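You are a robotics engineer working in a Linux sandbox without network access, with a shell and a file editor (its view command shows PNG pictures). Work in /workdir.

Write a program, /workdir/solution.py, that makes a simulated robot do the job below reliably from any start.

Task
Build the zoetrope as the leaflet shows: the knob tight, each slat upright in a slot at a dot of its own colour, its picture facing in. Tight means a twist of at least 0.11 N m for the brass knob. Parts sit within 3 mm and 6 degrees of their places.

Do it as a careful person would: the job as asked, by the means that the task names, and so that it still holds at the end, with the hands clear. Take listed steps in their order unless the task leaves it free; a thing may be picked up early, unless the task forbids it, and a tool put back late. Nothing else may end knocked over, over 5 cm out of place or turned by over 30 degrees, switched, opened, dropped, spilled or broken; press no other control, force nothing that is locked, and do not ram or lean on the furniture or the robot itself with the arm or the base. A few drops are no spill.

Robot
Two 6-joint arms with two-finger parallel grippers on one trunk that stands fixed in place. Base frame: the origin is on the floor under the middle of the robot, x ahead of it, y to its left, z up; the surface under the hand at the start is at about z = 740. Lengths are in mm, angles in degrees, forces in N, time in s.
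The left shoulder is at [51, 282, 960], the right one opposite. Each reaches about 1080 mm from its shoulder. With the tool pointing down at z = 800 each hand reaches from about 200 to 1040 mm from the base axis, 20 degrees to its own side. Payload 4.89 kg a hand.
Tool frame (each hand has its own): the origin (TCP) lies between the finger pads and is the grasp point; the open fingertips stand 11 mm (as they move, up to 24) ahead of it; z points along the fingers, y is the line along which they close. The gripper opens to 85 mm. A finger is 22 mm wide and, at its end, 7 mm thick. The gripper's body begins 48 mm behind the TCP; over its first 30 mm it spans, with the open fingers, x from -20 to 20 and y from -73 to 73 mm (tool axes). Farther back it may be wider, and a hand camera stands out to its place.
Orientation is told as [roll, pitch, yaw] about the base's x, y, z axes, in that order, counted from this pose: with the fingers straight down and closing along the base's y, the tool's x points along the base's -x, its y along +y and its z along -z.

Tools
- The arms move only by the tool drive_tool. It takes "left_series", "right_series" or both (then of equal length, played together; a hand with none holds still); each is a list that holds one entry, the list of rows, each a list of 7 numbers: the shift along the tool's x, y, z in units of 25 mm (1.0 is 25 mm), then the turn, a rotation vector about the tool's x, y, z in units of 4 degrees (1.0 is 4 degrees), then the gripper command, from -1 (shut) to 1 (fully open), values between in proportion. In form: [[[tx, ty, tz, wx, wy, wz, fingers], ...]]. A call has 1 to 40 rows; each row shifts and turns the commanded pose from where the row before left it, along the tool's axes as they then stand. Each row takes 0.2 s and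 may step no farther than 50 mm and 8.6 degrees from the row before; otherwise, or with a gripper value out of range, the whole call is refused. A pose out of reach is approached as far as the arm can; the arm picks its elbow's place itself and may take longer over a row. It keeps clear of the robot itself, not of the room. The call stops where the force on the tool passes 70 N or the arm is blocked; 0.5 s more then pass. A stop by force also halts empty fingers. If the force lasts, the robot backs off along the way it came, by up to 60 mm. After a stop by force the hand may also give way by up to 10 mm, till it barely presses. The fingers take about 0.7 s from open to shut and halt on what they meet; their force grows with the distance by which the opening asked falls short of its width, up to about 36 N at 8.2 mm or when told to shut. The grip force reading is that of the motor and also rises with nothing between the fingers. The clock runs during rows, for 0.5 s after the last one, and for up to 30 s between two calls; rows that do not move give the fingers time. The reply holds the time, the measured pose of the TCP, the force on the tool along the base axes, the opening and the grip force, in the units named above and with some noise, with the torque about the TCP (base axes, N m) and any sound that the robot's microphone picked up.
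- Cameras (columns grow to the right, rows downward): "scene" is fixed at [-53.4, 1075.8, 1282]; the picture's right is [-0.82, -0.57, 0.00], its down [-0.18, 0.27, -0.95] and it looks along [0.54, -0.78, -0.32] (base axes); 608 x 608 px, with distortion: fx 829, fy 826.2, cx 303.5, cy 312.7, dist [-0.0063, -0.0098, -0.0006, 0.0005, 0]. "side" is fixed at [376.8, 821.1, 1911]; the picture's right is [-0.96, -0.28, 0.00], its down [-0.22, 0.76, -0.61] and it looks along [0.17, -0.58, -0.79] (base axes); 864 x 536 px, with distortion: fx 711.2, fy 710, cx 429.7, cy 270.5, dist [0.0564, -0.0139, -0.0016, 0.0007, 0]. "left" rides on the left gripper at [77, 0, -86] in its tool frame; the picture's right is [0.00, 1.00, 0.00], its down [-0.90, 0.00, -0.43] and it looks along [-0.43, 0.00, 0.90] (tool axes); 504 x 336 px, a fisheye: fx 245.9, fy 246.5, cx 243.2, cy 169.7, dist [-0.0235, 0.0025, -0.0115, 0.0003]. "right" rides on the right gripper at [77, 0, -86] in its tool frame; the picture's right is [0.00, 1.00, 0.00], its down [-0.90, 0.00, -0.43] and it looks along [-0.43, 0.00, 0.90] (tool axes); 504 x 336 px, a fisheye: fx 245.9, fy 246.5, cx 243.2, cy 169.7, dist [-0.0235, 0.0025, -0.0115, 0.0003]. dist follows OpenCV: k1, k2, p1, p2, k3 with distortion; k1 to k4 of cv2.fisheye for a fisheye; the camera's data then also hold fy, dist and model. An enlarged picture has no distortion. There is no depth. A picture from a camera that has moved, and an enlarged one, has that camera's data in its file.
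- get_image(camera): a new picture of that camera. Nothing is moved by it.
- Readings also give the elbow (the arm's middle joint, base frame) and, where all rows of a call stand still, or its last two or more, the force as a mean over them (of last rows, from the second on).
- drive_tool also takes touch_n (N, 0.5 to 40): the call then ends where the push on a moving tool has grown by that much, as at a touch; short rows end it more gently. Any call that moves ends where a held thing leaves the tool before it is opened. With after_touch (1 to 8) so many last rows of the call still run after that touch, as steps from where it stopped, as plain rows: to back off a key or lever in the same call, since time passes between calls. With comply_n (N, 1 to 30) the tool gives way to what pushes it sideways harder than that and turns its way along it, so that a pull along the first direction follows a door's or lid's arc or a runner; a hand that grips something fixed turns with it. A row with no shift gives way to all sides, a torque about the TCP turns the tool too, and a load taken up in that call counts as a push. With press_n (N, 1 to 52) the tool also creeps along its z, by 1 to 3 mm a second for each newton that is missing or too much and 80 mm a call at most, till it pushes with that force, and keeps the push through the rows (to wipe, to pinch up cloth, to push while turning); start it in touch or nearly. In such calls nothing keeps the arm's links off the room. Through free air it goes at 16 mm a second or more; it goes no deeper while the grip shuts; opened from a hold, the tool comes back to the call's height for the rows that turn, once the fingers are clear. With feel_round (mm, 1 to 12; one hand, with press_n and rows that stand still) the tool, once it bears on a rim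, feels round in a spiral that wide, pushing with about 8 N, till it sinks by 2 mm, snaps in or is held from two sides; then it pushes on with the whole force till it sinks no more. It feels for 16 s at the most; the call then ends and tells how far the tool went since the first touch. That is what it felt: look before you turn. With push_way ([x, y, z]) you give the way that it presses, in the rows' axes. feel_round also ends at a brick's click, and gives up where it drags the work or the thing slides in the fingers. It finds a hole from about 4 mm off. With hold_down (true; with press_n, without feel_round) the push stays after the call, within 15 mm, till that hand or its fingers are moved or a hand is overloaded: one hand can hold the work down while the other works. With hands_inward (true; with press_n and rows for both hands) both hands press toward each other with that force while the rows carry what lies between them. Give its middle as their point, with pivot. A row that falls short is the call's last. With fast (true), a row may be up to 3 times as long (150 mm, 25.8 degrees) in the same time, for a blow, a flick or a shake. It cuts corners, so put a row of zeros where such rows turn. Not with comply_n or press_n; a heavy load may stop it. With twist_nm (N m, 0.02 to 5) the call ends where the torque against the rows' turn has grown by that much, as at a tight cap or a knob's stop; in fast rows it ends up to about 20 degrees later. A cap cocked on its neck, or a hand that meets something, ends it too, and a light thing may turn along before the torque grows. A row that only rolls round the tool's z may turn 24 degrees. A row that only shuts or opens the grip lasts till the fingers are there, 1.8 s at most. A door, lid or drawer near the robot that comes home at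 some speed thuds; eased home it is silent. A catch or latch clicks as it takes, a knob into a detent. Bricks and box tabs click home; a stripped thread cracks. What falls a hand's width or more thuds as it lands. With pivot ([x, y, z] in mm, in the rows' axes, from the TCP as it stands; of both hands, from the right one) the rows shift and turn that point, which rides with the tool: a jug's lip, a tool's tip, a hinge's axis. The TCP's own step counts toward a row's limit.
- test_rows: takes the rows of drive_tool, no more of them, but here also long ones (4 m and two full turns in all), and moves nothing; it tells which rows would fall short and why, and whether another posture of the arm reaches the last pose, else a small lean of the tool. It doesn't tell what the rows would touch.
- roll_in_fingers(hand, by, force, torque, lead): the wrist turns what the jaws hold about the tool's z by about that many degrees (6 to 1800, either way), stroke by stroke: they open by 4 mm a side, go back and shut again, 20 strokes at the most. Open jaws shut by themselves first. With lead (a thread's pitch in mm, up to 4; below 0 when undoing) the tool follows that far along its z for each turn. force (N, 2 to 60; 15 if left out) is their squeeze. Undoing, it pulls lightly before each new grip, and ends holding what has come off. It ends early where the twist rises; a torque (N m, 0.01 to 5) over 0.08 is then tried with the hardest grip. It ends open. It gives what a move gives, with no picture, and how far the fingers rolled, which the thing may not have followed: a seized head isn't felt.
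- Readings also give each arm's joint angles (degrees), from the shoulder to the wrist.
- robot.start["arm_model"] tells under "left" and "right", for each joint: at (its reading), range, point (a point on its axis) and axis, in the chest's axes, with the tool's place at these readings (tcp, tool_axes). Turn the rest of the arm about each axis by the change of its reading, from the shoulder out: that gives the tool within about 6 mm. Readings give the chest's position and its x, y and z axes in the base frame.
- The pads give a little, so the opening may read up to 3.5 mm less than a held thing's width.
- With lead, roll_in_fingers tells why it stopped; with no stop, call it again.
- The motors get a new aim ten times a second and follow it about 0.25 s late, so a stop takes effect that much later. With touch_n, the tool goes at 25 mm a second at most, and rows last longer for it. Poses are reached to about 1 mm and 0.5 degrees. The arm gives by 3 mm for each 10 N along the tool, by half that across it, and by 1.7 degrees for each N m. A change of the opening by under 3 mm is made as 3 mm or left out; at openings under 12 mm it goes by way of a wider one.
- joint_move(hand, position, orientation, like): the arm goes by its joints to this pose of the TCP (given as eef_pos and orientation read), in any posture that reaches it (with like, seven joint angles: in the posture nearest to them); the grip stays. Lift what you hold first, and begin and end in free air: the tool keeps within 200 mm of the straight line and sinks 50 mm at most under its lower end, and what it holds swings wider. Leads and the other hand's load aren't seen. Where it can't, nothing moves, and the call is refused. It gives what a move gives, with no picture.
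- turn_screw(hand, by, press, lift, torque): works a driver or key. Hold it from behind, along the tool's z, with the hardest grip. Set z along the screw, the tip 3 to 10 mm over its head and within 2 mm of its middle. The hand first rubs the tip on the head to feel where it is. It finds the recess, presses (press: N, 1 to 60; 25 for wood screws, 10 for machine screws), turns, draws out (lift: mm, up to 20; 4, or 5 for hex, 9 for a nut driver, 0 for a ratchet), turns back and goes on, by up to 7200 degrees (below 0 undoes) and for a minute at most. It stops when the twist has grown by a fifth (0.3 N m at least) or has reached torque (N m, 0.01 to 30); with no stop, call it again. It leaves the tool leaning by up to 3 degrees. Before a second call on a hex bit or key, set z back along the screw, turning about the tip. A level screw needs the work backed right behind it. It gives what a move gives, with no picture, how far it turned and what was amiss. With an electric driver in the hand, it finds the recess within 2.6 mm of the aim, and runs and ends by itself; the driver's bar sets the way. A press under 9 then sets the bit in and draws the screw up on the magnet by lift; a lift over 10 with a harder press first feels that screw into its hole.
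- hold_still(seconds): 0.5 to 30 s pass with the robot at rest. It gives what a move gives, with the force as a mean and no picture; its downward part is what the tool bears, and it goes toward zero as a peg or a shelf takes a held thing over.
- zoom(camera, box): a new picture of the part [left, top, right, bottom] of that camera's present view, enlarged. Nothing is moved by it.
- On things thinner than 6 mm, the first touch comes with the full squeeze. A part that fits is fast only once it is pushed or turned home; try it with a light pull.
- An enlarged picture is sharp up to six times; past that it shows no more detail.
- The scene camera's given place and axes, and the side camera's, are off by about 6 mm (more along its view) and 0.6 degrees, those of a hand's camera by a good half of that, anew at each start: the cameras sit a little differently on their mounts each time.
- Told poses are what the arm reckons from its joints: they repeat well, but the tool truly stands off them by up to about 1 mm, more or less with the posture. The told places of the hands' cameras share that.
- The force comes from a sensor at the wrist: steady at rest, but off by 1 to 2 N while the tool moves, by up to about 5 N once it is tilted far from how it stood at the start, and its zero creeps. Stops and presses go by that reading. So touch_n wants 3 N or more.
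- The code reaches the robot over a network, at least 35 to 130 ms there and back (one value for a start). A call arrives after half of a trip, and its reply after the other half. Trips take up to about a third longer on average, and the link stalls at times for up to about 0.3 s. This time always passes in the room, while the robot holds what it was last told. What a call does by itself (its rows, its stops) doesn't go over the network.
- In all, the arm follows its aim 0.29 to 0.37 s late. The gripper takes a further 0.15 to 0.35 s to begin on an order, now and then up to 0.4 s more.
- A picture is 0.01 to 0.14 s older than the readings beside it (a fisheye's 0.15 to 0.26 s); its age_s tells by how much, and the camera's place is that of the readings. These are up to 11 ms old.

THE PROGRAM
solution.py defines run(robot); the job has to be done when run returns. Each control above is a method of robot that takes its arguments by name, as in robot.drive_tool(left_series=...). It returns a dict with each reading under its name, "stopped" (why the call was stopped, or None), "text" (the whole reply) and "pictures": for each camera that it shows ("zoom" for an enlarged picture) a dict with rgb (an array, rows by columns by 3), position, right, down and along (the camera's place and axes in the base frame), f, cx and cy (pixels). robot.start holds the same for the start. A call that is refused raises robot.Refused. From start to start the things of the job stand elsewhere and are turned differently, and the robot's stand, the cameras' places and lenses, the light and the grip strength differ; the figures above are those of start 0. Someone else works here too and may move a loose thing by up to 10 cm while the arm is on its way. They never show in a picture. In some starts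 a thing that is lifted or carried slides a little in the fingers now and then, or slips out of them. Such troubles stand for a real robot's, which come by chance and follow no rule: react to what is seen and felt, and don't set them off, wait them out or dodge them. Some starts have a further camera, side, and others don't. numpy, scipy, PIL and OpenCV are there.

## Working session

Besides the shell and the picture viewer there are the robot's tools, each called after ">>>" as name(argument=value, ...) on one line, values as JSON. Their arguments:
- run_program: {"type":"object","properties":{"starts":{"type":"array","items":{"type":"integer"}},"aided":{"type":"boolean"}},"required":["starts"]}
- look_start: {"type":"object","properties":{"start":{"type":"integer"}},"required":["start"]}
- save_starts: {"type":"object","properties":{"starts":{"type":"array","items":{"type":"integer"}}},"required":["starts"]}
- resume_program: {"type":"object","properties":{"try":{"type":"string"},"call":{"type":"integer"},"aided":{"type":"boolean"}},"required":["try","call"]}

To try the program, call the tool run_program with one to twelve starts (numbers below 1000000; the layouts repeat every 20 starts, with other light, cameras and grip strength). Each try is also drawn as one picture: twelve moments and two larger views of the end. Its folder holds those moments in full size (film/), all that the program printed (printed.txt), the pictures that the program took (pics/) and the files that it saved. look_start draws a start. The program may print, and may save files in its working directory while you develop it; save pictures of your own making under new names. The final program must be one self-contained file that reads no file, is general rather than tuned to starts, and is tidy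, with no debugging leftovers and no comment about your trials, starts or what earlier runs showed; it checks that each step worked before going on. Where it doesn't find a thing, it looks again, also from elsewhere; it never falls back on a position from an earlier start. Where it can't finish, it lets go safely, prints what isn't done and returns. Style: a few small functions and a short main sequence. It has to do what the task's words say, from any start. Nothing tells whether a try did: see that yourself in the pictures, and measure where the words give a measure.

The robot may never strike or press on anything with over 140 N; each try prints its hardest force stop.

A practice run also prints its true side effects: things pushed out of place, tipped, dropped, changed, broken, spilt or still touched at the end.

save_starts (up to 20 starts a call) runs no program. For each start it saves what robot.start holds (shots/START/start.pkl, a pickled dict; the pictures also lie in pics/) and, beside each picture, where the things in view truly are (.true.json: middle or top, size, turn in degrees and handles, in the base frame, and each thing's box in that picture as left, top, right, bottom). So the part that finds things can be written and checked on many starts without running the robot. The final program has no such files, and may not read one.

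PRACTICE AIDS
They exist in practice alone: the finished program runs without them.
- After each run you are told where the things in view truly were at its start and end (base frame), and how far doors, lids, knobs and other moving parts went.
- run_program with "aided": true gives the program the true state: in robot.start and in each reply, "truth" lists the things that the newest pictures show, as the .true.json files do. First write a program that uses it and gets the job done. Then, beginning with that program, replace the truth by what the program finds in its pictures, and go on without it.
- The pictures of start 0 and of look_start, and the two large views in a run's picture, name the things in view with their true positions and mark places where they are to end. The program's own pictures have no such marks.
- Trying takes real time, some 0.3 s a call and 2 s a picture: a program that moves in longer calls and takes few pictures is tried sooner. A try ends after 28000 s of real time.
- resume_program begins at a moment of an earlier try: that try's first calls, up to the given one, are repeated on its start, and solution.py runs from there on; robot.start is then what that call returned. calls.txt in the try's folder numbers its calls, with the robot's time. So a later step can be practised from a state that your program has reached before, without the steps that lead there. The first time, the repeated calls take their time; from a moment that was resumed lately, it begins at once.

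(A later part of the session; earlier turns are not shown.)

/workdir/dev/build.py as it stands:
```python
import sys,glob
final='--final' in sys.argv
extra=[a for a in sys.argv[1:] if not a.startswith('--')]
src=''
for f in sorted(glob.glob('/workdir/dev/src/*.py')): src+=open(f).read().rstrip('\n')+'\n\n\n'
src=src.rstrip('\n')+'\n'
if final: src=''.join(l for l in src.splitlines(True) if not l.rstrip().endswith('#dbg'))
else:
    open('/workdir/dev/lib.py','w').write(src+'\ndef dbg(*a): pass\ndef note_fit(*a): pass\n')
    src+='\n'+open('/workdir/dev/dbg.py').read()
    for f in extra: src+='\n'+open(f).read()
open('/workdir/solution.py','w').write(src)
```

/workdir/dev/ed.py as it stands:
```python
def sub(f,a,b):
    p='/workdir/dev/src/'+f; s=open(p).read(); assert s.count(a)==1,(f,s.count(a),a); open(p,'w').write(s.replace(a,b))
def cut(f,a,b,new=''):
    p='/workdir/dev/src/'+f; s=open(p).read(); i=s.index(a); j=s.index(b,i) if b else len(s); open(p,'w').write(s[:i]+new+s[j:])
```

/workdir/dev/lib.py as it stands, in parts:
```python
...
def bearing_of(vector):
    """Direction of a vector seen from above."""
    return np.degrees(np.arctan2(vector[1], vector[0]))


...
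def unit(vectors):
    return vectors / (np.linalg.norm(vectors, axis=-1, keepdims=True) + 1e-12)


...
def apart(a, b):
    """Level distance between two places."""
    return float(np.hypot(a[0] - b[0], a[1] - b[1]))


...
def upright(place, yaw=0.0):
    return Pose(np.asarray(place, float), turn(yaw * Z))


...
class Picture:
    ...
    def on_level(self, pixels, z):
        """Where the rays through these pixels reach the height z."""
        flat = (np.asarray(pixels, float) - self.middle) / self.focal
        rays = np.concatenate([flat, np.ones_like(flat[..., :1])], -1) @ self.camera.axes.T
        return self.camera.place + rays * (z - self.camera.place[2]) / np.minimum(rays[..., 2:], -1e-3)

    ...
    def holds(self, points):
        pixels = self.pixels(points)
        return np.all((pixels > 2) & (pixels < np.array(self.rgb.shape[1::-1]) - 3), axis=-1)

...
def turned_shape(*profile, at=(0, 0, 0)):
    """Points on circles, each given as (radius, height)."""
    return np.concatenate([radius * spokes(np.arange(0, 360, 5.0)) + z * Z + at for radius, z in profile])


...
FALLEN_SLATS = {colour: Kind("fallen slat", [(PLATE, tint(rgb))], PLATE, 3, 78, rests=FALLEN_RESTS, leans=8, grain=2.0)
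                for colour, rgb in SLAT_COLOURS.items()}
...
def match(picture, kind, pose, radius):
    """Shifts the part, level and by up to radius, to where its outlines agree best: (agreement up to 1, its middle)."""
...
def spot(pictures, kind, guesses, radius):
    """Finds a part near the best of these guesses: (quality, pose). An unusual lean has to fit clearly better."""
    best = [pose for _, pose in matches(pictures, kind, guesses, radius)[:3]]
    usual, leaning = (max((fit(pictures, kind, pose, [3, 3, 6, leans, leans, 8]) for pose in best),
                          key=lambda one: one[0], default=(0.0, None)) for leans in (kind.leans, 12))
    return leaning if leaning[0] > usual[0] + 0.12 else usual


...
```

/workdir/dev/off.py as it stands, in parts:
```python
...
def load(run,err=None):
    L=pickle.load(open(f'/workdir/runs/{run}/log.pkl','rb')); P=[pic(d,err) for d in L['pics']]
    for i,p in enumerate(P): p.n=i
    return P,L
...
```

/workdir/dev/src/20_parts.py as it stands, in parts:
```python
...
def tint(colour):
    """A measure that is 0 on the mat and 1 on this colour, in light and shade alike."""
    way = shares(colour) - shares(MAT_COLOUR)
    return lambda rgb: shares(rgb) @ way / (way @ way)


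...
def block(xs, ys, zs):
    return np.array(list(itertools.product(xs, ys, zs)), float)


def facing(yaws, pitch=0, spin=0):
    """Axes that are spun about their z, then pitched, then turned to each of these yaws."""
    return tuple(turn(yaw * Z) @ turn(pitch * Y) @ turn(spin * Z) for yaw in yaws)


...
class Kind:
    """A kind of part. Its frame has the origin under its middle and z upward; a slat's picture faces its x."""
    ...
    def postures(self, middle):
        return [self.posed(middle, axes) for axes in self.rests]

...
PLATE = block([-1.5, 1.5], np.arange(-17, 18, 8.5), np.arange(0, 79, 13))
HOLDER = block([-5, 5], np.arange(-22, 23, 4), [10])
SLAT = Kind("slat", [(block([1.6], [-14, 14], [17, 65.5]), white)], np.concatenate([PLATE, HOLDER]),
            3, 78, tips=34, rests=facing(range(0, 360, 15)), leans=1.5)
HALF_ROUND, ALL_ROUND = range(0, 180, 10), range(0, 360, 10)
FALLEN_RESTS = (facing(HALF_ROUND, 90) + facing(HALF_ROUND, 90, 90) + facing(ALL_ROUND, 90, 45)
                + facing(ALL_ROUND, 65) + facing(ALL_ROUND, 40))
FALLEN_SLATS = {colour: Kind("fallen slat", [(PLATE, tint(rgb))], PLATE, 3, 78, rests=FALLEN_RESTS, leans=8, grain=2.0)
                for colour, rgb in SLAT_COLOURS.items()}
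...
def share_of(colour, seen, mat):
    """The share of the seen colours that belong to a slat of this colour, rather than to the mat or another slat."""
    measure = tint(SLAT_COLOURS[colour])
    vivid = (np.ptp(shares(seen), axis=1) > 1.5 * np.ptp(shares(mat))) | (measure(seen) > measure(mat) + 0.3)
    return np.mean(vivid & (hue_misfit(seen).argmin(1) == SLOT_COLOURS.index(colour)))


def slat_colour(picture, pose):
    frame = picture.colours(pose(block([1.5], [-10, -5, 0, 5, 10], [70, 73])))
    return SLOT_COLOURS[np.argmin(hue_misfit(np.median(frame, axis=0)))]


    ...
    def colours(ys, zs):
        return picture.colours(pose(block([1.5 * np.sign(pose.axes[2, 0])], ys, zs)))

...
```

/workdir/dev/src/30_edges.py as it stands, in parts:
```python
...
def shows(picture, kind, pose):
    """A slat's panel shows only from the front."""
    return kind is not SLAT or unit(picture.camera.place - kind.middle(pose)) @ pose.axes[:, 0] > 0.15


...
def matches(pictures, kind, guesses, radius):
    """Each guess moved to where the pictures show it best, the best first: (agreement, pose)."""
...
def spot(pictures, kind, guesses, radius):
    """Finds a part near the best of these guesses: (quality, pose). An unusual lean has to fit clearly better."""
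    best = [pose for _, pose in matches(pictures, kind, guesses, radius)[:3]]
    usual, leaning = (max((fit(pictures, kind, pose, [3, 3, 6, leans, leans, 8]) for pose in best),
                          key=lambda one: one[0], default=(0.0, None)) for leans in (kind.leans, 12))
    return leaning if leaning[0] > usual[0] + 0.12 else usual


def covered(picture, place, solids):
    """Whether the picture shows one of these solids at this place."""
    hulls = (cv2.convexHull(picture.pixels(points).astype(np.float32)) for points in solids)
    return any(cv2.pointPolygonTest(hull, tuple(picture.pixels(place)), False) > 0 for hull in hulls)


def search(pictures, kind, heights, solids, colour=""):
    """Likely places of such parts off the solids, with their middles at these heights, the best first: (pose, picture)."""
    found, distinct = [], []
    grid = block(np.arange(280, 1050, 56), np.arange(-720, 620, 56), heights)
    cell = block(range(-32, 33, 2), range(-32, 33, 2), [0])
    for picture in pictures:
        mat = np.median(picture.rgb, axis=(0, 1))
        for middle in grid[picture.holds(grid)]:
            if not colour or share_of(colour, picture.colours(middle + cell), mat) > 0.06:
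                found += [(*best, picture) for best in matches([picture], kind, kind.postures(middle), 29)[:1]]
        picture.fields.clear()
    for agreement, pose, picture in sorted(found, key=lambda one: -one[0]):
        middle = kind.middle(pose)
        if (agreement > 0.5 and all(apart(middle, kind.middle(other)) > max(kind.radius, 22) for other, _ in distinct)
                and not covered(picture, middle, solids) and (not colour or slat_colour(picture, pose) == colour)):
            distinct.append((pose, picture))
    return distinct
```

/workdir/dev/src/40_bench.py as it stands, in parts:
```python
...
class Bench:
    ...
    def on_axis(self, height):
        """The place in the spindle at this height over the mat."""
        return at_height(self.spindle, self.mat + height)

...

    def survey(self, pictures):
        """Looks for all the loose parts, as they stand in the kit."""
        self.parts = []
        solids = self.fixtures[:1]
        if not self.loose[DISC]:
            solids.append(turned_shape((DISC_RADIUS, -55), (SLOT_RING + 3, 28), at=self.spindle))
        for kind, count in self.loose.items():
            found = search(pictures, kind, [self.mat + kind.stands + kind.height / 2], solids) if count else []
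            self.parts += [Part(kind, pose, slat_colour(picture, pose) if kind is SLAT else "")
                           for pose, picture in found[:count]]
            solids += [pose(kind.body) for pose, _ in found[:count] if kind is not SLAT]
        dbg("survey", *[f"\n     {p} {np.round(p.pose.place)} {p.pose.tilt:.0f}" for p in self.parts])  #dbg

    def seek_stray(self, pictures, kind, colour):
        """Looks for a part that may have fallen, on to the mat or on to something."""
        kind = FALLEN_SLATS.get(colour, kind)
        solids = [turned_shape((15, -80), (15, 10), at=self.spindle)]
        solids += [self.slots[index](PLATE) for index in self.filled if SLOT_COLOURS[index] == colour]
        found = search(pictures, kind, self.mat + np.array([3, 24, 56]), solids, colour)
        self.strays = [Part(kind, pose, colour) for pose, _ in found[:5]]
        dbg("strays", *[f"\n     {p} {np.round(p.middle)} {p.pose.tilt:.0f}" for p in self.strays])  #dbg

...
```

```bash
cd /workdir; grep -v '   \. \|   pic' runs/021_start24/debug.txt | grep -v 'HELD\|spindle\|sunk\|confirm\|measure\|grasp\|take\| disc ' | sed -n '/twists/,$p' | cut -c1-150 | tail -75
```

```text
1226.6 shares [0.44 0.5  0.6  0.   0.   0.   0.   0.   0.   0.39 0.   0.  ]
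1226.6 filled [0, 1, 2, 9]
1258.3 INJECT drop green slat [ 475.8 -461.3  975.1]
1266.9 PLACED green slat off [225.45   7.93 -91.38] tilt 90
1271.5 shares [0.44 0.5  0.59 0.   0.   0.   0.   0.   0.   0.38 0.   0.  ]
1271.5 filled [0, 1, 2, 9]
1271.5 TROUBLE insert_slat the green slat does not stand in its slot
1302.6 TROUBLE insert_slat the green fallen slat is not where it was seen
1341.0 survey 
     yellow slat [615. 176. 749.] 0 
     purple slat [616.  44. 749.] 0 
     blue slat [706.  46. 749.] 0 
     blue slat [707. 243. 749.] 0 
     purple slat [ 476. -394.  749.] 0 
     red slat [ 476. -328.  749.] 0 
     orange slat [ 476. -262.  749.] 0 
     green slat [ 478. -461.  749.] 0
1341.0 strays 
     green fallen slat [582.  37. 752.] 90
1354.4 shares [0.44 0.5  0.58 0.   0.   0.   0.   0.   0.   0.39 0.   0.  ]
1354.4 filled [0, 1, 2, 9]
1404.0 PLACED green slat off [ 0.69 -1.56 -0.38] tilt 0
1407.2 shares [0.45 0.55 0.46 0.41 0.   0.   0.   0.   0.   0.41 0.   0.  ]
1407.2 filled [0, 1, 2, 3, 9]
1416.5 shares [0.5  0.57 0.41 0.44 0.   0.   0.   0.   0.   0.42 0.   0.  ]
1416.5 filled [0, 1, 2, 3, 9]
1446.9 INJECT drop blue slat [706.4  44.8 974.6]
1455.0 PLACED blue slat off [270.95 -21.7  -53.38] tilt 1
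1459.6 shares [0.5  0.58 0.41 0.43 0.   0.   0.   0.   0.   0.41 0.   0.  ]
1459.6 filled [0, 1, 2, 3, 9]
1459.6 TROUBLE insert_slat the blue slat does not stand in its slot
1462.3 shares [0.5  0.58 0.42 0.42 0.   0.   0.   0.   0.   0.41 0.   0.  ]
1462.3 filled [0, 1, 2, 3, 9]
1511.6 PLACED blue slat off [ 2.04 -0.77 -0.38] tilt 3
1515.0 shares [0.5  0.59 0.56 0.38 0.35 0.   0.   0.   0.   0.43 0.   0.  ]
1515.0 filled [0, 1, 2, 3, 4, 9]
1517.8 shares [0.5  0.59 0.54 0.38 0.35 0.   0.   0.   0.   0.43 0.   0.  ]
1517.8 filled [0, 1, 2, 3, 4, 9]
1567.4 PLACED purple slat off [-0.03  0.39 -0.38] tilt 1
1573.0 shares [0.56 0.59 0.55 0.44 0.31 0.39 0.   0.   0.   0.43 0.   0.  ]
1573.0 filled [0, 1, 2, 3, 4, 5, 9]
1582.4 shares [0.52 0.57 0.6  0.42 0.32 0.39 0.   0.   0.   0.4  0.   0.  ]
1582.4 filled [0, 1, 2, 3, 4, 5, 9]
1632.8 PLACED red slat off [-2.77 -0.52 -0.38] tilt 3
1637.7 shares [0.52 0.62 0.5  0.42 0.35 0.31 0.38 0.   0.   0.4  0.   0.  ]
1637.7 filled [0, 1, 2, 3, 4, 5, 6, 9]
1640.4 shares [0.53 0.62 0.5  0.41 0.35 0.31 0.38 0.   0.   0.4  0.   0.  ]
1640.4 filled [0, 1, 2, 3, 4, 5, 6, 9]
1699.3 PLACED orange slat off [-0.66  1.55 -0.38] tilt 0
1704.9 shares [0.49 0.61 0.5  0.42 0.45 0.31 0.38 0.45 0.   0.38 0.   0.  ]
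1704.9 filled [0, 1, 2, 3, 4, 5, 6, 7, 9]
1714.3 shares [0.49 0.64 0.47 0.45 0.45 0.31 0.38 0.41 0.   0.35 0.   0.  ]
1714.3 filled [0, 1, 2, 3, 4, 5, 6, 7, 9]
1762.4 PLACED yellow slat off [-2.28  0.04 -0.38] tilt 3
1765.8 shares [0.5  0.64 0.55 0.52 0.49 0.35 0.38 0.43 0.52 0.32 0.   0.  ]
1765.8 filled [0, 1, 2, 3, 4, 5, 6, 7, 8, 9]
1805.0 survey 
     blue slat [704.  45. 749.] 0 
     purple slat [ 475. -393.  749.] 0
1805.0 strays 
     blue fallen slat [719.  46. 805.] 40 
     blue fallen slat [765.  48. 752.] 40 
     blue fallen slat [647. -54. 773.] 40 
     blue fallen slat [ 567. -186.  773.] 40
1825.3 shares [0.51 0.64 0.6  0.52 0.49 0.36 0.39 0.46 0.55 0.35 0.   0.  ]
1825.3 filled [0, 1, 2, 3, 4, 5, 6, 7, 8, 9]
1856.5 INJECT drop blue slat [ 6.682e+02 -8.000e-01  9.745e+02]
1865.1 PLACED blue slat off [-59.81 -14.46 -91.38] tilt 90
1869.1 shares [0.47 0.63 0.6  0.52 0.49 0.39 0.4  0.45 0.54 0.38 0.25 0.  ]
1869.1 filled [0, 1, 2, 3, 4, 5, 6, 7, 8, 9, 10]
1878.5 shares [0.5  0.63 0.62 0.46 0.48 0.38 0.45 0.38 0.55 0.36 0.19 0.  ]
1878.5 filled [0, 1, 2, 3, 4, 5, 6, 7, 8, 9, 10]
1927.0 PLACED purple slat off [154.29  -1.07  -0.38] tilt 2
1931.2 shares [0.5  0.51 0.52 0.4  0.39 0.32 0.38 0.42 0.46 0.37 0.19 0.56]
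1931.2 filled [0, 1, 2, 3, 4, 5, 6, 7, 8, 9, 10, 11]
```

View /workdir/runs/021_start25/film.png

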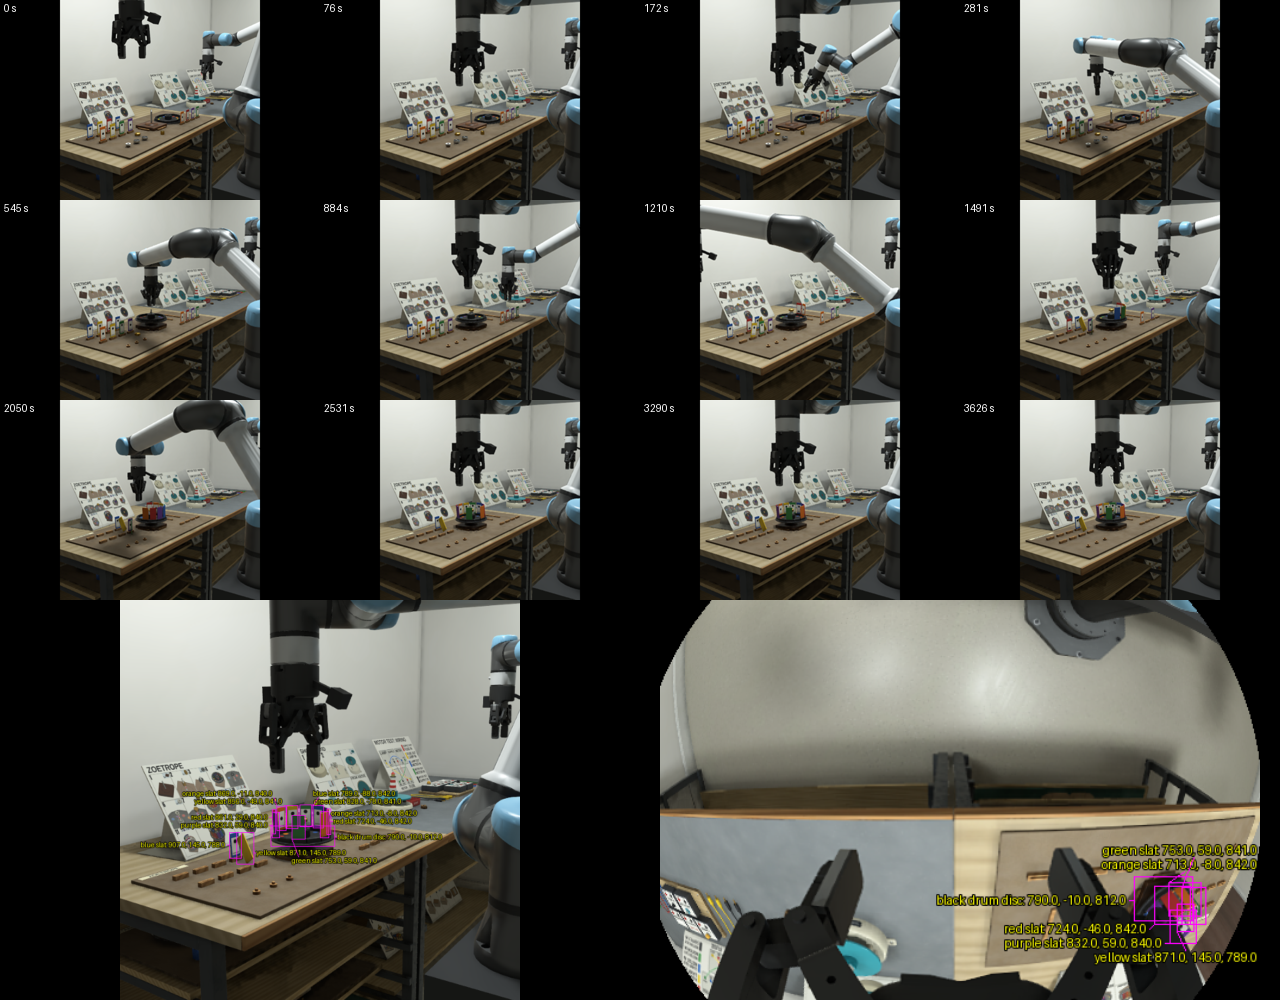

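```bash
cd /workdir; grep -v '   \. \|   pic' runs/021_start25/debug.txt | grep -v 'spindle\|shares\| disc \|filled\|^     [a-z]* slat' | sed -n '/twists/,$p' | grep -A14 'INJECT\|fallen' | cut -c1-130 | head -90; grep -h 'measure' runs/021*/debug.txt | grep -v pic | awk '{print $NF}' | sort -n | head -12 | tr '\n' ' '; grep -B3 -A12 'disc slipped' runs/021_start24/debug.txt | head -5;  grep -v '   \. \|   pic' runs/021_start24/debug.txt | grep -A3 'TROUBLE' | head -20 | cut -c1-130
```

```text
1055.1 INJECT drop yellow slat [835.2 152.4 973.6]
1063.8 PLACED yellow slat off [226.52  91.56 -52.81] tilt 38
1068.4 TROUBLE insert_slat the yellow slat does not stand in its slot
1076.1 confirm yellow slat [814.9  277.63 790.95] 1.0
1084.3 measure yellow slat (array([815.39, 277.76, 789.85]), 0.2) 1.0
1084.3 take yellow slat merit 6.2 of 2
1084.3 grasp [815.32 277.79 807.81] yaw -89.97 lean 0.25 width 3.0
1099.3 HELD gripped yellow slat off [-0.75 -0.49  0.82] tilt 0 gap 2.8
1103.5 HELD lifted yellow slat off [-0.86 -0.66  0.12] tilt 0 gap 2.8
1104.7 INJECT drop yellow slat [814.7 275.9 974.8]
1113.7 PLACED yellow slat off [226.41  91.67 -52.81] tilt 38
1120.1 TROUBLE insert_slat the yellow slat does not stand in its slot
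1163.1 survey 
1163.1 strays 
     yellow fallen slat [831. 259. 806.] 40 
     yellow fallen slat [879. 241. 753.] 40 
     yellow fallen slat [896. 148. 753.] 90 
     yellow fallen slat [879. 287. 753.] 40 
     yellow fallen slat [ 534. -200.  753.] 65
1207.3 confirm yellow slat [954.5  589.27 787.75] 0.52
1211.5 confirm yellow slat [965.64 572.02 788.86] 0.18
1216.4 confirm yellow slat [926.16 572.75 789.53] 0.71
1216.4 TROUBLE insert_slat the yellow slat is not where it was seen
1226.5 confirm yellow slat [815.39 270.57 792.92] 1.0
1234.9 measure yellow slat (array([815.58, 270.68, 792.37]), 12.4) 1.0
1234.9 take yellow slat merit 4.2 of 2
1234.9 grasp [815.61 266.61 810.93] yaw -90.02 lean 12.39 width 3.0
1250.9 HELD gripped yellow slat off [-0.96 -0.97  1.19] tilt 12 gap 2.8
1255.1 HELD lifted yellow slat off [-1.26  0.23  1.13] tilt 12 gap 2.8
1272.1 sunk yellow slat (0.0, 0.0, 0) 12.26 of 22 moved [-0.09 -0.49]
1277.2 PLACED yellow slat off [-2.76 -1.15 -1.81] tilt 2
1289.4 confirm green slat [814.88 211.87 790.72] 1.0
1297.5 measure green slat (array([815.47, 211.88, 789.89]), 0.2) 1.0
--
1319.0 INJECT drop green slat [791.6 161.3 973.4]
1328.0 PLACED green slat off [ 81.71 169.3  -53.81] tilt 2
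1333.5 TROUBLE insert_slat the green slat does not stand in its slot
1348.6 confirm green slat [ 674.95 -359.86  790.27] 1.0
1356.8 measure green slat (array([ 675.48, -359.68,  788.53]), 0.3) 1.0
1356.8 take green slat merit 6.3 of 2
1356.8 grasp [ 675.38 -359.68  807.81] yaw -89.9 lean 0.29 width 3.0
1372.4 HELD gripped green slat off [-0.33 -0.7   0.81] tilt 0 gap 2.8
1376.6 HELD lifted green slat off [-0.43 -0.09  0.31] tilt 0 gap 2.8
1392.6 sunk green slat (0.0, 0.0, 0) 13.3 of 22 moved [-0.06 -0.2 ]
1397.8 PLACED green slat off [-1.76 -0.54 -1.81] tilt 2
1419.2 confirm blue slat [904.59 343.78 791.55] 1.0
1427.5 measure blue slat (array([905.25, 344.26, 790.  ]), 0.2) 1.0
1427.5 take blue slat merit 6.3 of 2
1427.5 grasp [905.18 344.29 807.81] yaw 90.09 lean 0.23 width 3.0
--
     red fallen slat [950. 204. 774.] 40 
     red fallen slat [776. -63. 806.] 90 
     red fallen slat [824. -36. 753.] 90 
     red fallen slat [807.  60. 774.] 40
1614.4 confirm red slat [904.83 211.62 790.73] 1.0
1622.7 measure red slat (array([905.39, 211.87, 790.03]), 0.3) 1.0
1622.7 take red slat merit 6.3 of 2
1622.7 grasp [905.31 211.91 807.81] yaw -89.99 lean 0.26 width 3.0
1639.3 HELD gripped red slat off [-0.87 -0.7   0.81] tilt 0 gap 2.8
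1643.5 HELD lifted red slat off [-1.04 -0.31  1.  ] tilt 0 gap 2.8
1657.1 sunk red slat (0.0, 0.0, 0) 12.7 of 22 moved [ 0.12 -0.56]
1662.2 PLACED red slat off [-1.61 -0.07 -1.81] tilt 4
1707.9 confirm orange slat [ 674.85 -161.79  790.51] 1.0
1716.2 measure orange slat (array([ 675.21, -161.87,  789.05]), 0.3) 1.0
1716.2 take orange slat merit 6.0 of 1
1716.2 grasp [ 675.12 -161.87  807.81] yaw -89.98 lean 0.28 width 3.0
1731.9 HELD gripped orange slat off [-0.13 -0.23  0.81] tilt 0 gap 2.8
1736.1 HELD lifted orange slat off [-0.03 -0.27  1.01] tilt 0 gap 2.8
--
     yellow fallen slat [864. 153. 806.] 90 
     yellow fallen slat [535. 329. 753.] 90 
     yellow fallen slat [803. -98. 753.] 40 
     yellow fallen slat [535. 285. 753.] 90 
     yellow fallen slat [535. 173. 753.] 90
1852.1 confirm yellow fallen slat [869.07 145.22 804.63] 0.86
1861.5 measure yellow fallen slat (array([867.43, 145.76, 785.63]), 93.4) 0.16
1868.3 measure yellow fallen slat (array([870.45, 143.94, 797.95]), 39.1) 0.18
1868.3 measure yellow fallen slat (array([865.36, 142.47, 792.  ]), 99.3) 0.28
1877.3 measure yellow fallen slat (array([869.56, 143.77, 800.17]), 93.3) 0.2
1877.3 measure yellow fallen slat (array([868.2 , 153.44, 810.85]), 95.4) 0.17
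1877.3 measure yellow fallen slat (array([882.28, 139.96, 803.28]), 37.8) 0.24
1884.8 measure yellow fallen slat (array([867.69, 145.4 , 807.81]), 91.8) 0.12
1884.8 measure yellow fallen slat (array([873.52, 145.92, 796.66]), 105.5) 0.19
1884.8 measure yellow fallen slat (array([867.54, 142.56, 789.66]), 79.2) 0.18
1884.8 measure yellow fallen slat (array([869.83, 145.6 , 800.52]), 89.3) 0.16
1884.8 TROUBLE insert_slat the yellow fallen slat is not where it was seen
1892.1 confirm yellow fallen slat [542.82 315.6  753.12] 0.82
1896.3 confirm yellow fallen slat [546.87 308.28 754.34] 0.82
1902.0 confirm yellow fallen slat [546.17 318.13 754.17] 0.83
1902.0 TROUBLE insert_slat the yellow fallen slat is not where it was seen
one thud 0.03 0.05 0.06 0.08 0.08 0.08 0.09 0.11 0.11 0.11 189.5 TROUBLE thread the left hand cannot look at [959. -83. 758.]
227.6 survey 
     disc [ 665. -399.  756.] 0 
     red slat [706. 111. 749.] 0 
--
455.3 TROUBLE thread the disc is not on the spindle
497.6 survey 
     disc [ 666. -397.  756.] 0 
     orange slat [616. 244. 749.] 0 
--
1173.9 TROUBLE insert_slat the green slat does not stand in its slot
1213.1 survey 
     purple slat [615.  45. 749.] 0 
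     yellow slat [615. 176. 749.] 0 
--
1271.5 TROUBLE insert_slat the green slat does not stand in its slot
1280.3 confirm green fallen slat [583.58  36.31 750.83] 0.98
1289.3 measure green fallen slat (array([583.73,  36.48, 750.2 ]), 90.2) 0.98
1289.3 TROUBLE insert_slat the left hand has no way to take the green fallen slat
1293.5 confirm green fallen slat [614.3  -37.31 754.23] 0.16
```

```bash
cd /workdir && cat > /tmp/e9.py <<'E'
import sys; sys.path.insert(0,'/workdir/dev')
from ed import *
cut('20_parts.py','HALF_ROUND, ALL_ROUND','FALLEN_SLATS = ','''FALLEN_RESTS = sum((facing(range(0, 180 if pitch == 90 else 360, 15), pitch, spin)
                    for pitch in (90, 68, 45, 22) for spin in (0, 45, 90, 135)), ())
''')
sub('20_parts.py','Kind("fallen slat", [(PLATE, tint(rgb))], PLATE,','Kind("fallen slat", [(CORNERS, tint(rgb))], PLATE,')
sub('20_parts.py','HOLDER = block','CORNERS = block([-1.5, 1.5], [-17, 17], [0, 78])\nHOLDER = block')
sub('30_edges.py','''    """A slat's panel shows only from the front."""
    return kind is not SLAT or unit(picture.camera.place - kind.middle(pose)) @ pose.axes[:, 0] > 0.15
''','''    """A slat is not made out edge on, and its panel only from the front."""
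    front = unit(picture.camera.place - kind.middle(pose)) @ pose.axes[:, 0]
    return "slat" not in kind.name or (front if kind is SLAT else abs(front)) > 0.15
''')
cut('30_edges.py','def search(',None,'''def search(pictures, kind, places, solids, colour=""):
    """Likely poses of such parts round these places and off the solids, the best first: (pose, picture)."""
    found, distinct = [], []
    cell = block(range(-32, 33, 2), range(-32, 33, 2), [0])
    for picture in pictures:
        mat = np.median(picture.rgb, axis=(0, 1))
        for middle in places[picture.holds(places)]:
            if not colour or share_of(colour, picture.colours(middle + cell), mat) > 0.06:
                found += [(*best, picture) for best in matches([picture], kind, kind.postures(middle), 29)[:1]]
        picture.fields.clear()
    for agreement, pose, picture in sorted(found, key=lambda one: -one[0]):
        middle = kind.middle(pose)
        if (agreement > 0.5 and all(apart(middle, kind.middle(other)) > max(kind.radius, 22) for other, _ in distinct)
                and not covered(picture, middle, solids) and (not colour or slat_colour(picture, pose) == colour)):
            distinct.append((pose, picture))
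    return distinct
''')
sub('40_bench.py','''    def survey(self, pictures):''','''    def places(self, *heights):
        """A grid at these heights over the mat: over the whole table until the base is found, then round that."""
        if self.spindle is None:
            return block(range(280, 1050, 56), range(-720, 620, 56), self.mat + np.array(heights))
        return self.on_axis(0) + block(range(-224, 200, 56), range(-476, 477, 56), heights)

    def survey(self, pictures):''')
sub('40_bench.py','[self.mat + kind.stands + kind.height / 2], solids)','self.places(kind.stands + kind.height / 2), solids)')
sub('40_bench.py','self.mat + np.array([3, 24, 56]), solids','self.places(8, 45), solids')
sub('40_bench.py','self.slots[index](PLATE) for','self.slots[index](CORNERS) for')
E
python /tmp/e9.py; python dev/build.py; grep -c . /dev/null; grep 'pic .*photograph' runs/021_start25/debug.txt | awk 'NR%12==1{print $1,$3}' | tr '\n' ';'; echo;  grep 'pic .*photograph' runs/021_start24/debug.txt | awk 'NR%12==1{print $1,$3}' | tr '\n' ';'
```

```text
0
7.7 0;1127.4 78;1554.9 119;1777.8 143;1959.0 173;2140.7 196;2257.9 218;2462.2 247;2642.1 277;2774.1 299;2908.8 324;3032.3 346;3221.5 376;3359.7 399;3483.2 421;
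6.7 0;195.5 33;464.8 57;1180.6 105;1308.1 128;1772.2 175;
```

```bash
cd /workdir && cat > /tmp/t7.py <<'E'
import sys,time; sys.path.insert(0,'/workdir/dev')
from off import *
cases=[('021_start25',143,'yellow',(790,-10)),('021_start25',173,'yellow',(790,-10)),('021_start25',196,'blue',(790,-10)),('021_start24',128,'green',(590,-110)),('020_start45',106,'orange',(790,-10)),('020_start42',117,'blue',(740,-60)),('019_start29',95,'orange',(590,-60)),('019_start29',169,'purple',(590,-60)),('019_start38',134,'red',(690,-10)),('019_start38',134,'blue',(690,-10))]
for run,first,col,sp in cases[int(sys.argv[1])::2]:
    P,L=load(run); pics=P[first:first+12]; del P,L; k=FALLEN_SLATS[col]
    T={tuple(int(v) for v in t['centre']):t['tilt'] for p in pics for t in p.truth if col+' slat' in t['name']}
    solids=[turned_shape((15,-80),(15,10),at=(*sp,853))]+[upright(np.array(c)-39*Z,bearing_of(np.array(c[:2])-sp))(CORNERS) for c in T if c[2]>835]
    t0=time.time(); found=search(pics,k,np.array([*sp,749.])+block(range(-224,200,56),range(-476,477,56),[8,45]),solids,col)
    print(run,col,'%.0fs'%(time.time()-t0),T,len(found))
    for pose,p in found[:8]:
        q,ps=spot([p],k,[pose],3)
        m=k.middle(ps); others=[o for o in pics if o is not p and o.holds(m)]
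        q2,p2=max((spot([p,o],k,k.postures(m),25) for o in others),key=lambda x:x[0],default=(0,None))
        print('    ',p.n,np.round(k.middle(pose)),'t%.0f'%pose.tilt,'a%.2f'%match(p,k,pose,3)[0],'q%.2f'%q,'| %d pair %.2f'%(len(others),q2),p2 and (np.round(k.middle(p2)),round(p2.tilt)))
E
(timeout 570 python -u /tmp/t7.py 0 > /tmp/o0 2>&1 &) ; timeout 570 python -u /tmp/t7.py 1 > /tmp/o1 2>&1; sleep 5; cat /tmp/o0 /tmp/o1 | sed 's/array//'
```

```text
021_start25 yellow 31s {(769, -82, 842): 4, (871, 145, 789): 38} 12
     145 [871. 148. 794.] t45 a0.92 q0.98 | 3 pair 0.71 (([871., 146., 790.]), 37)
     146 [790.  58. 794.] t22 a0.68 q0.61 | 2 pair 0.43 (([761.,  70., 861.]), 19)
Traceback (most recent call last):
  File "/tmp/t7.py", line 12, in <module>
    m=k.middle(ps); others=[o for o in pics if o is not p and o.holds(m)]
  File "/workdir/dev/lib.py", line 436, in middle
    return pose([0, 0, self.height / 2])
TypeError: 'NoneType' object is not callable
021_start25 yellow 31s {(769, -82, 842): 4, (871, 145, 789): 38} 5
     175 [870. 146. 794.] t68 a0.90 q0.94 | 1 pair 0.49 (([880., 134., 770.]), 42)
     180 [ 655. -278.  794.] t90 a0.60 q0.70 | 5 pair 0.65 (([ 648., -285.,  816.]), 89)
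Traceback (most recent call last):
  File "/tmp/t7.py", line 12, in <module>
    m=k.middle(ps); others=[o for o in pics if o is not p and o.holds(m)]
  File "/workdir/dev/lib.py", line 436, in middle
    return pose([0, 0, self.height / 2])
TypeError: 'NoneType' object is not callable
```

```bash
cd /workdir && python - <<'E'
import sys; sys.path.insert(0,'/workdir/dev')
from ed import *
sub('30_edges.py','default=(0.0, None))','default=(0.0, guesses[0]))')
E
python dev/build.py; sed -i 's/found\[:8\]/found[:5]/' /tmp/t7.py
(timeout 570 python -u /tmp/t7.py 0 > /tmp/o0 2>&1 &) ; timeout 570 python -u /tmp/t7.py 1 > /tmp/o1 2>&1; sleep 25; cat /tmp/o0 /tmp/o1 | sed 's/array//; s/[][(),.] */ /g; s/  */ /g'
```

```text
021_start25 yellow 30s { 769 -82 842 : 4 871 145 789 : 38} 12
 145 871 148 794 t45 a0 92 q0 98 | 3 pair 0 71 871 146 790 37 
 146 790 58 794 t22 a0 68 q0 61 | 2 pair 0 43 761 70 861 19 
 147 801 -93 757 t45 a0 58 q0 00 | 3 pair 0 37 799 -73 774 26 
 150 554 -514 757 t22 a0 47 q0 74 | 1 pair 0 37 544 -554 730 89 
 149 647 -366 794 t45 a0 50 q0 55 | 4 pair 0 53 677 -361 752 27 
021_start25 blue 7s { 750 -76 841 : 0 907 145 788 : 4} 2
 199 945 166 757 t22 a0 76 q0 91 | 3 pair 0 63 904 145 784 15 
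 200 851 22 794 t90 a0 53 q0 59 | 3 pair 0 44 851 29 803 87 
020_start45 orange 65s { 807 -88 841 : 3 766 227 766 : 90} 40
 110 770 229 757 t90 a0 88 q1 00 | 3 pair 0 96 766 228 765 89 
 110 549 142 757 t90 a0 79 q0 00 | 4 pair 0 41 559 128 720 70 
 107 544 441 794 t90 a0 70 q0 00 | 1 pair 0 39 564 459 703 71 
 116 547 -173 794 t90 a0 76 q0 00 | 3 pair 0 46 557 -201 715 31 
 110 549 79 757 t90 a0 74 q0 00 | 3 pair 0 38 564 81 708 91 
021_start25 yellow 31s { 769 -82 842 : 4 871 145 789 : 38} 5
 175 870 146 794 t68 a0 90 q0 94 | 1 pair 0 49 880 134 770 42 
 180 655 -278 794 t90 a0 60 q0 70 | 5 pair 0 65 648 -285 816 89 
 180 658 -180 794 t22 a0 56 q0 00 | 5 pair 0 64 679 -183 741 86 
 176 788 -104 757 t45 a0 53 q0 51 | 4 pair 0 43 765 -84 752 95 
 180 655 -338 794 t90 a0 58 q0 69 | 4 pair 0 65 675 -338 753 95 
021_start24 green 7s { 475 -460 788 : 0 583 37 750 : 90} 3
 132 582 39 757 t68 a0 91 q0 97 | 5 pair 1 00 583 36 750 90 
 139 555 1 794 t22 a0 72 q0 78 | 3 pair 0 99 583 36 753 89 
 134 492 -473 757 t45 a0 63 q0 91 | 1 pair 0 07 482 -455 805 25 
020_start42 blue 7s { 793 -119 841 : 2 811 101 757 : 99} 3
 126 796 82 794 t45 a0 85 q0 81 | 3 pair 0 84 812 101 755 83 
 118 774 130 794 t68 a0 70 q0 73 | 3 pair 0 43 812 101 755 80 
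 127 823 -109 757 t45 a0 50 q0 57 | 5 pair 0 40 854 -119 673 23 
019_start29 purple 8s { 559 -31 803 : 90} 5
 179 543 -46 757 t22 a0 76 q0 89 | 3 pair 0 45 560 -35 815 87 
 173 629 -4 794 t22 a0 74 q0 69 | 5 pair 0 42 614 14 820 24 
 179 715 39 757 t22 a0 71 q0 88 | 5 pair 0 33 714 54 729 54 
 178 577 -3 794 t22 a0 67 q0 00 | 5 pair 0 38 583 -13 822 22 
 180 684 -2 757 t22 a0 49 q0 71 | 5 pair 0 46 670 -15 763 24 
019_start38 blue 10s { 740 -67 841 : 3 780 131 757 : 90} 3
 135 768 157 757 t22 a0 73 q0 88 | 3 pair 0 57 775 142 730 42 
 135 799 119 757 t22 a0 73 q0 68 | 3 pair 0 61 795 121 764 70 
 138 756 -65 757 t22 a0 57 q0 51 | 5 pair 0 41 734 -66 811 24 
```

```bash
cd /workdir && cat /tmp/o0 | tail -14 | sed 's/array//; s/[][(),.] */ /g; s/  */ /g'; cat > /tmp/t8.py <<'E'
import sys,time,itertools; sys.path.insert(0,'/workdir/dev')
from off import *
for run,col in [('021_start25','yellow'),('021_start25','blue'),('021_start24','green'),('020_start42','blue'),('019_start38','red'),('019_start29','orange')][int(sys.argv[1])::2]:
    P,L=load(run); k=FALLEN_SLATS[col]; groups=[]
    for i,p in enumerate(P):
        if 'measure' not in p.tag or i<85: continue
        T=[t for t in p.truth if col+' slat' in t['name'] and (t['tilt']>25 or (run,col)==('021_start25','blue') and i>190) and t['centre'][2]<800]
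        if not T: continue
        c=np.array(T[0]['centre'],float)
        if np.linalg.norm(p.on_level(np.array(p.rgb.shape[1::-1])/2,c[2])-c)>25: continue
        if groups and groups[-1][-1][0]==i-1: groups[-1].append((i,c,T[0]['tilt']))
        else: groups.append([(i,c,T[0]['tilt'])])
    for g in groups[:2]:
        c=g[0][1]; s=''
        for a,b in list(itertools.combinations([x[0] for x in g],2))[:6]:
            t0=time.time(); q,pose=spot([P[a],P[b]],k,k.postures(c+[6,-6,10]),20)
            s+=' | %d-%d q%.2f e%.1f t%.0f'%(a,b,q,np.linalg.norm(k.middle(pose)-c),pose.tilt)
        print(run,col,g[0][2],s,'%.1fs'%(time.time()-t0) if s else '')
    del P,L
E
(timeout 500 python -u /tmp/t8.py 0 > /tmp/o0 2>&1 &) ; timeout 500 python -u /tmp/t8.py 1 > /tmp/o1 2>&1; sleep 20; cat /tmp/o0 /tmp/o1
```

```text
 145 871 148 794 t45 a0 92 q0 98 | 3 pair 0 71 871 146 790 37 
 146 790 58 794 t22 a0 68 q0 61 | 2 pair 0 43 761 70 861 19 
 147 801 -93 757 t45 a0 58 q0 00 | 3 pair 0 37 799 -73 774 26 
 150 554 -514 757 t22 a0 47 q0 74 | 1 pair 0 37 544 -554 730 89 
 149 647 -366 794 t45 a0 50 q0 55 | 4 pair 0 53 677 -361 752 27 
021_start25 blue 7s { 750 -76 841 : 0 907 145 788 : 4} 2
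 199 945 166 757 t22 a0 76 q0 91 | 3 pair 0 63 904 145 784 15 
 200 851 22 794 t90 a0 53 q0 59 | 3 pair 0 44 851 29 803 87 
020_start45 orange 65s { 807 -88 841 : 3 766 227 766 : 90} 40
 110 770 229 757 t90 a0 88 q1 00 | 3 pair 0 96 766 228 765 89 
 110 549 142 757 t90 a0 79 q0 00 | 4 pair 0 41 559 128 720 70 
 107 544 441 794 t90 a0 70 q0 00 | 1 pair 0 39 564 459 703 71 
 116 547 -173 794 t90 a0 76 q0 00 | 3 pair 0 46 557 -201 715 31 
 110 549 79 757 t90 a0 74 q0 00 | 3 pair 0 38 564 81 708 91 
021_start25 yellow 38  | 156-157 q0.95 e2.3 t38 | 156-158 q0.94 e2.0 t38 | 156-159 q0.94 e2.2 t38 | 156-160 q0.39 e30.7 t38 | 157-158 q0.94 e2.3 t38 | 157-159 q0.97 e1.6 t38 0.7s
021_start25 yellow 38  | 260-261 q0.94 e1.9 t38 | 260-262 q0.94 e2.0 t38 | 260-263 q0.93 e2.2 t38 | 260-264 q0.38 e29.2 t38 | 261-262 q0.96 e2.0 t38 | 261-263 q0.86 e2.6 t38 0.5s
021_start24 green 90  | 123-124 q0.97 e0.9 t90 0.6s
019_start38 red 90  | 129-130 q0.66 e1.3 t90 0.8s
019_start38 red 90  | 148-149 q0.69 e1.3 t90 0.6s
019_start29 orange 56s {(473, -212, 788): 4, (657, 99, 766): 90} 28
     98 [656. 103. 757.] t45 a0.84 q0.84 | 5 pair 0.79 (array([657., 100., 768.]), 86)
021_start25 blue 4  | 194-195 q0.24 e29.9 t44 1.4s
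021_start25 blue 4  | 210-211 q0.23 e59.6 t19 1.6s
020_start42 blue 99  | 131-132 q0.78 e0.6 t81 0.8s
020_start42 blue 99  | 149-150 q0.77 e0.3 t81 0.8s
```

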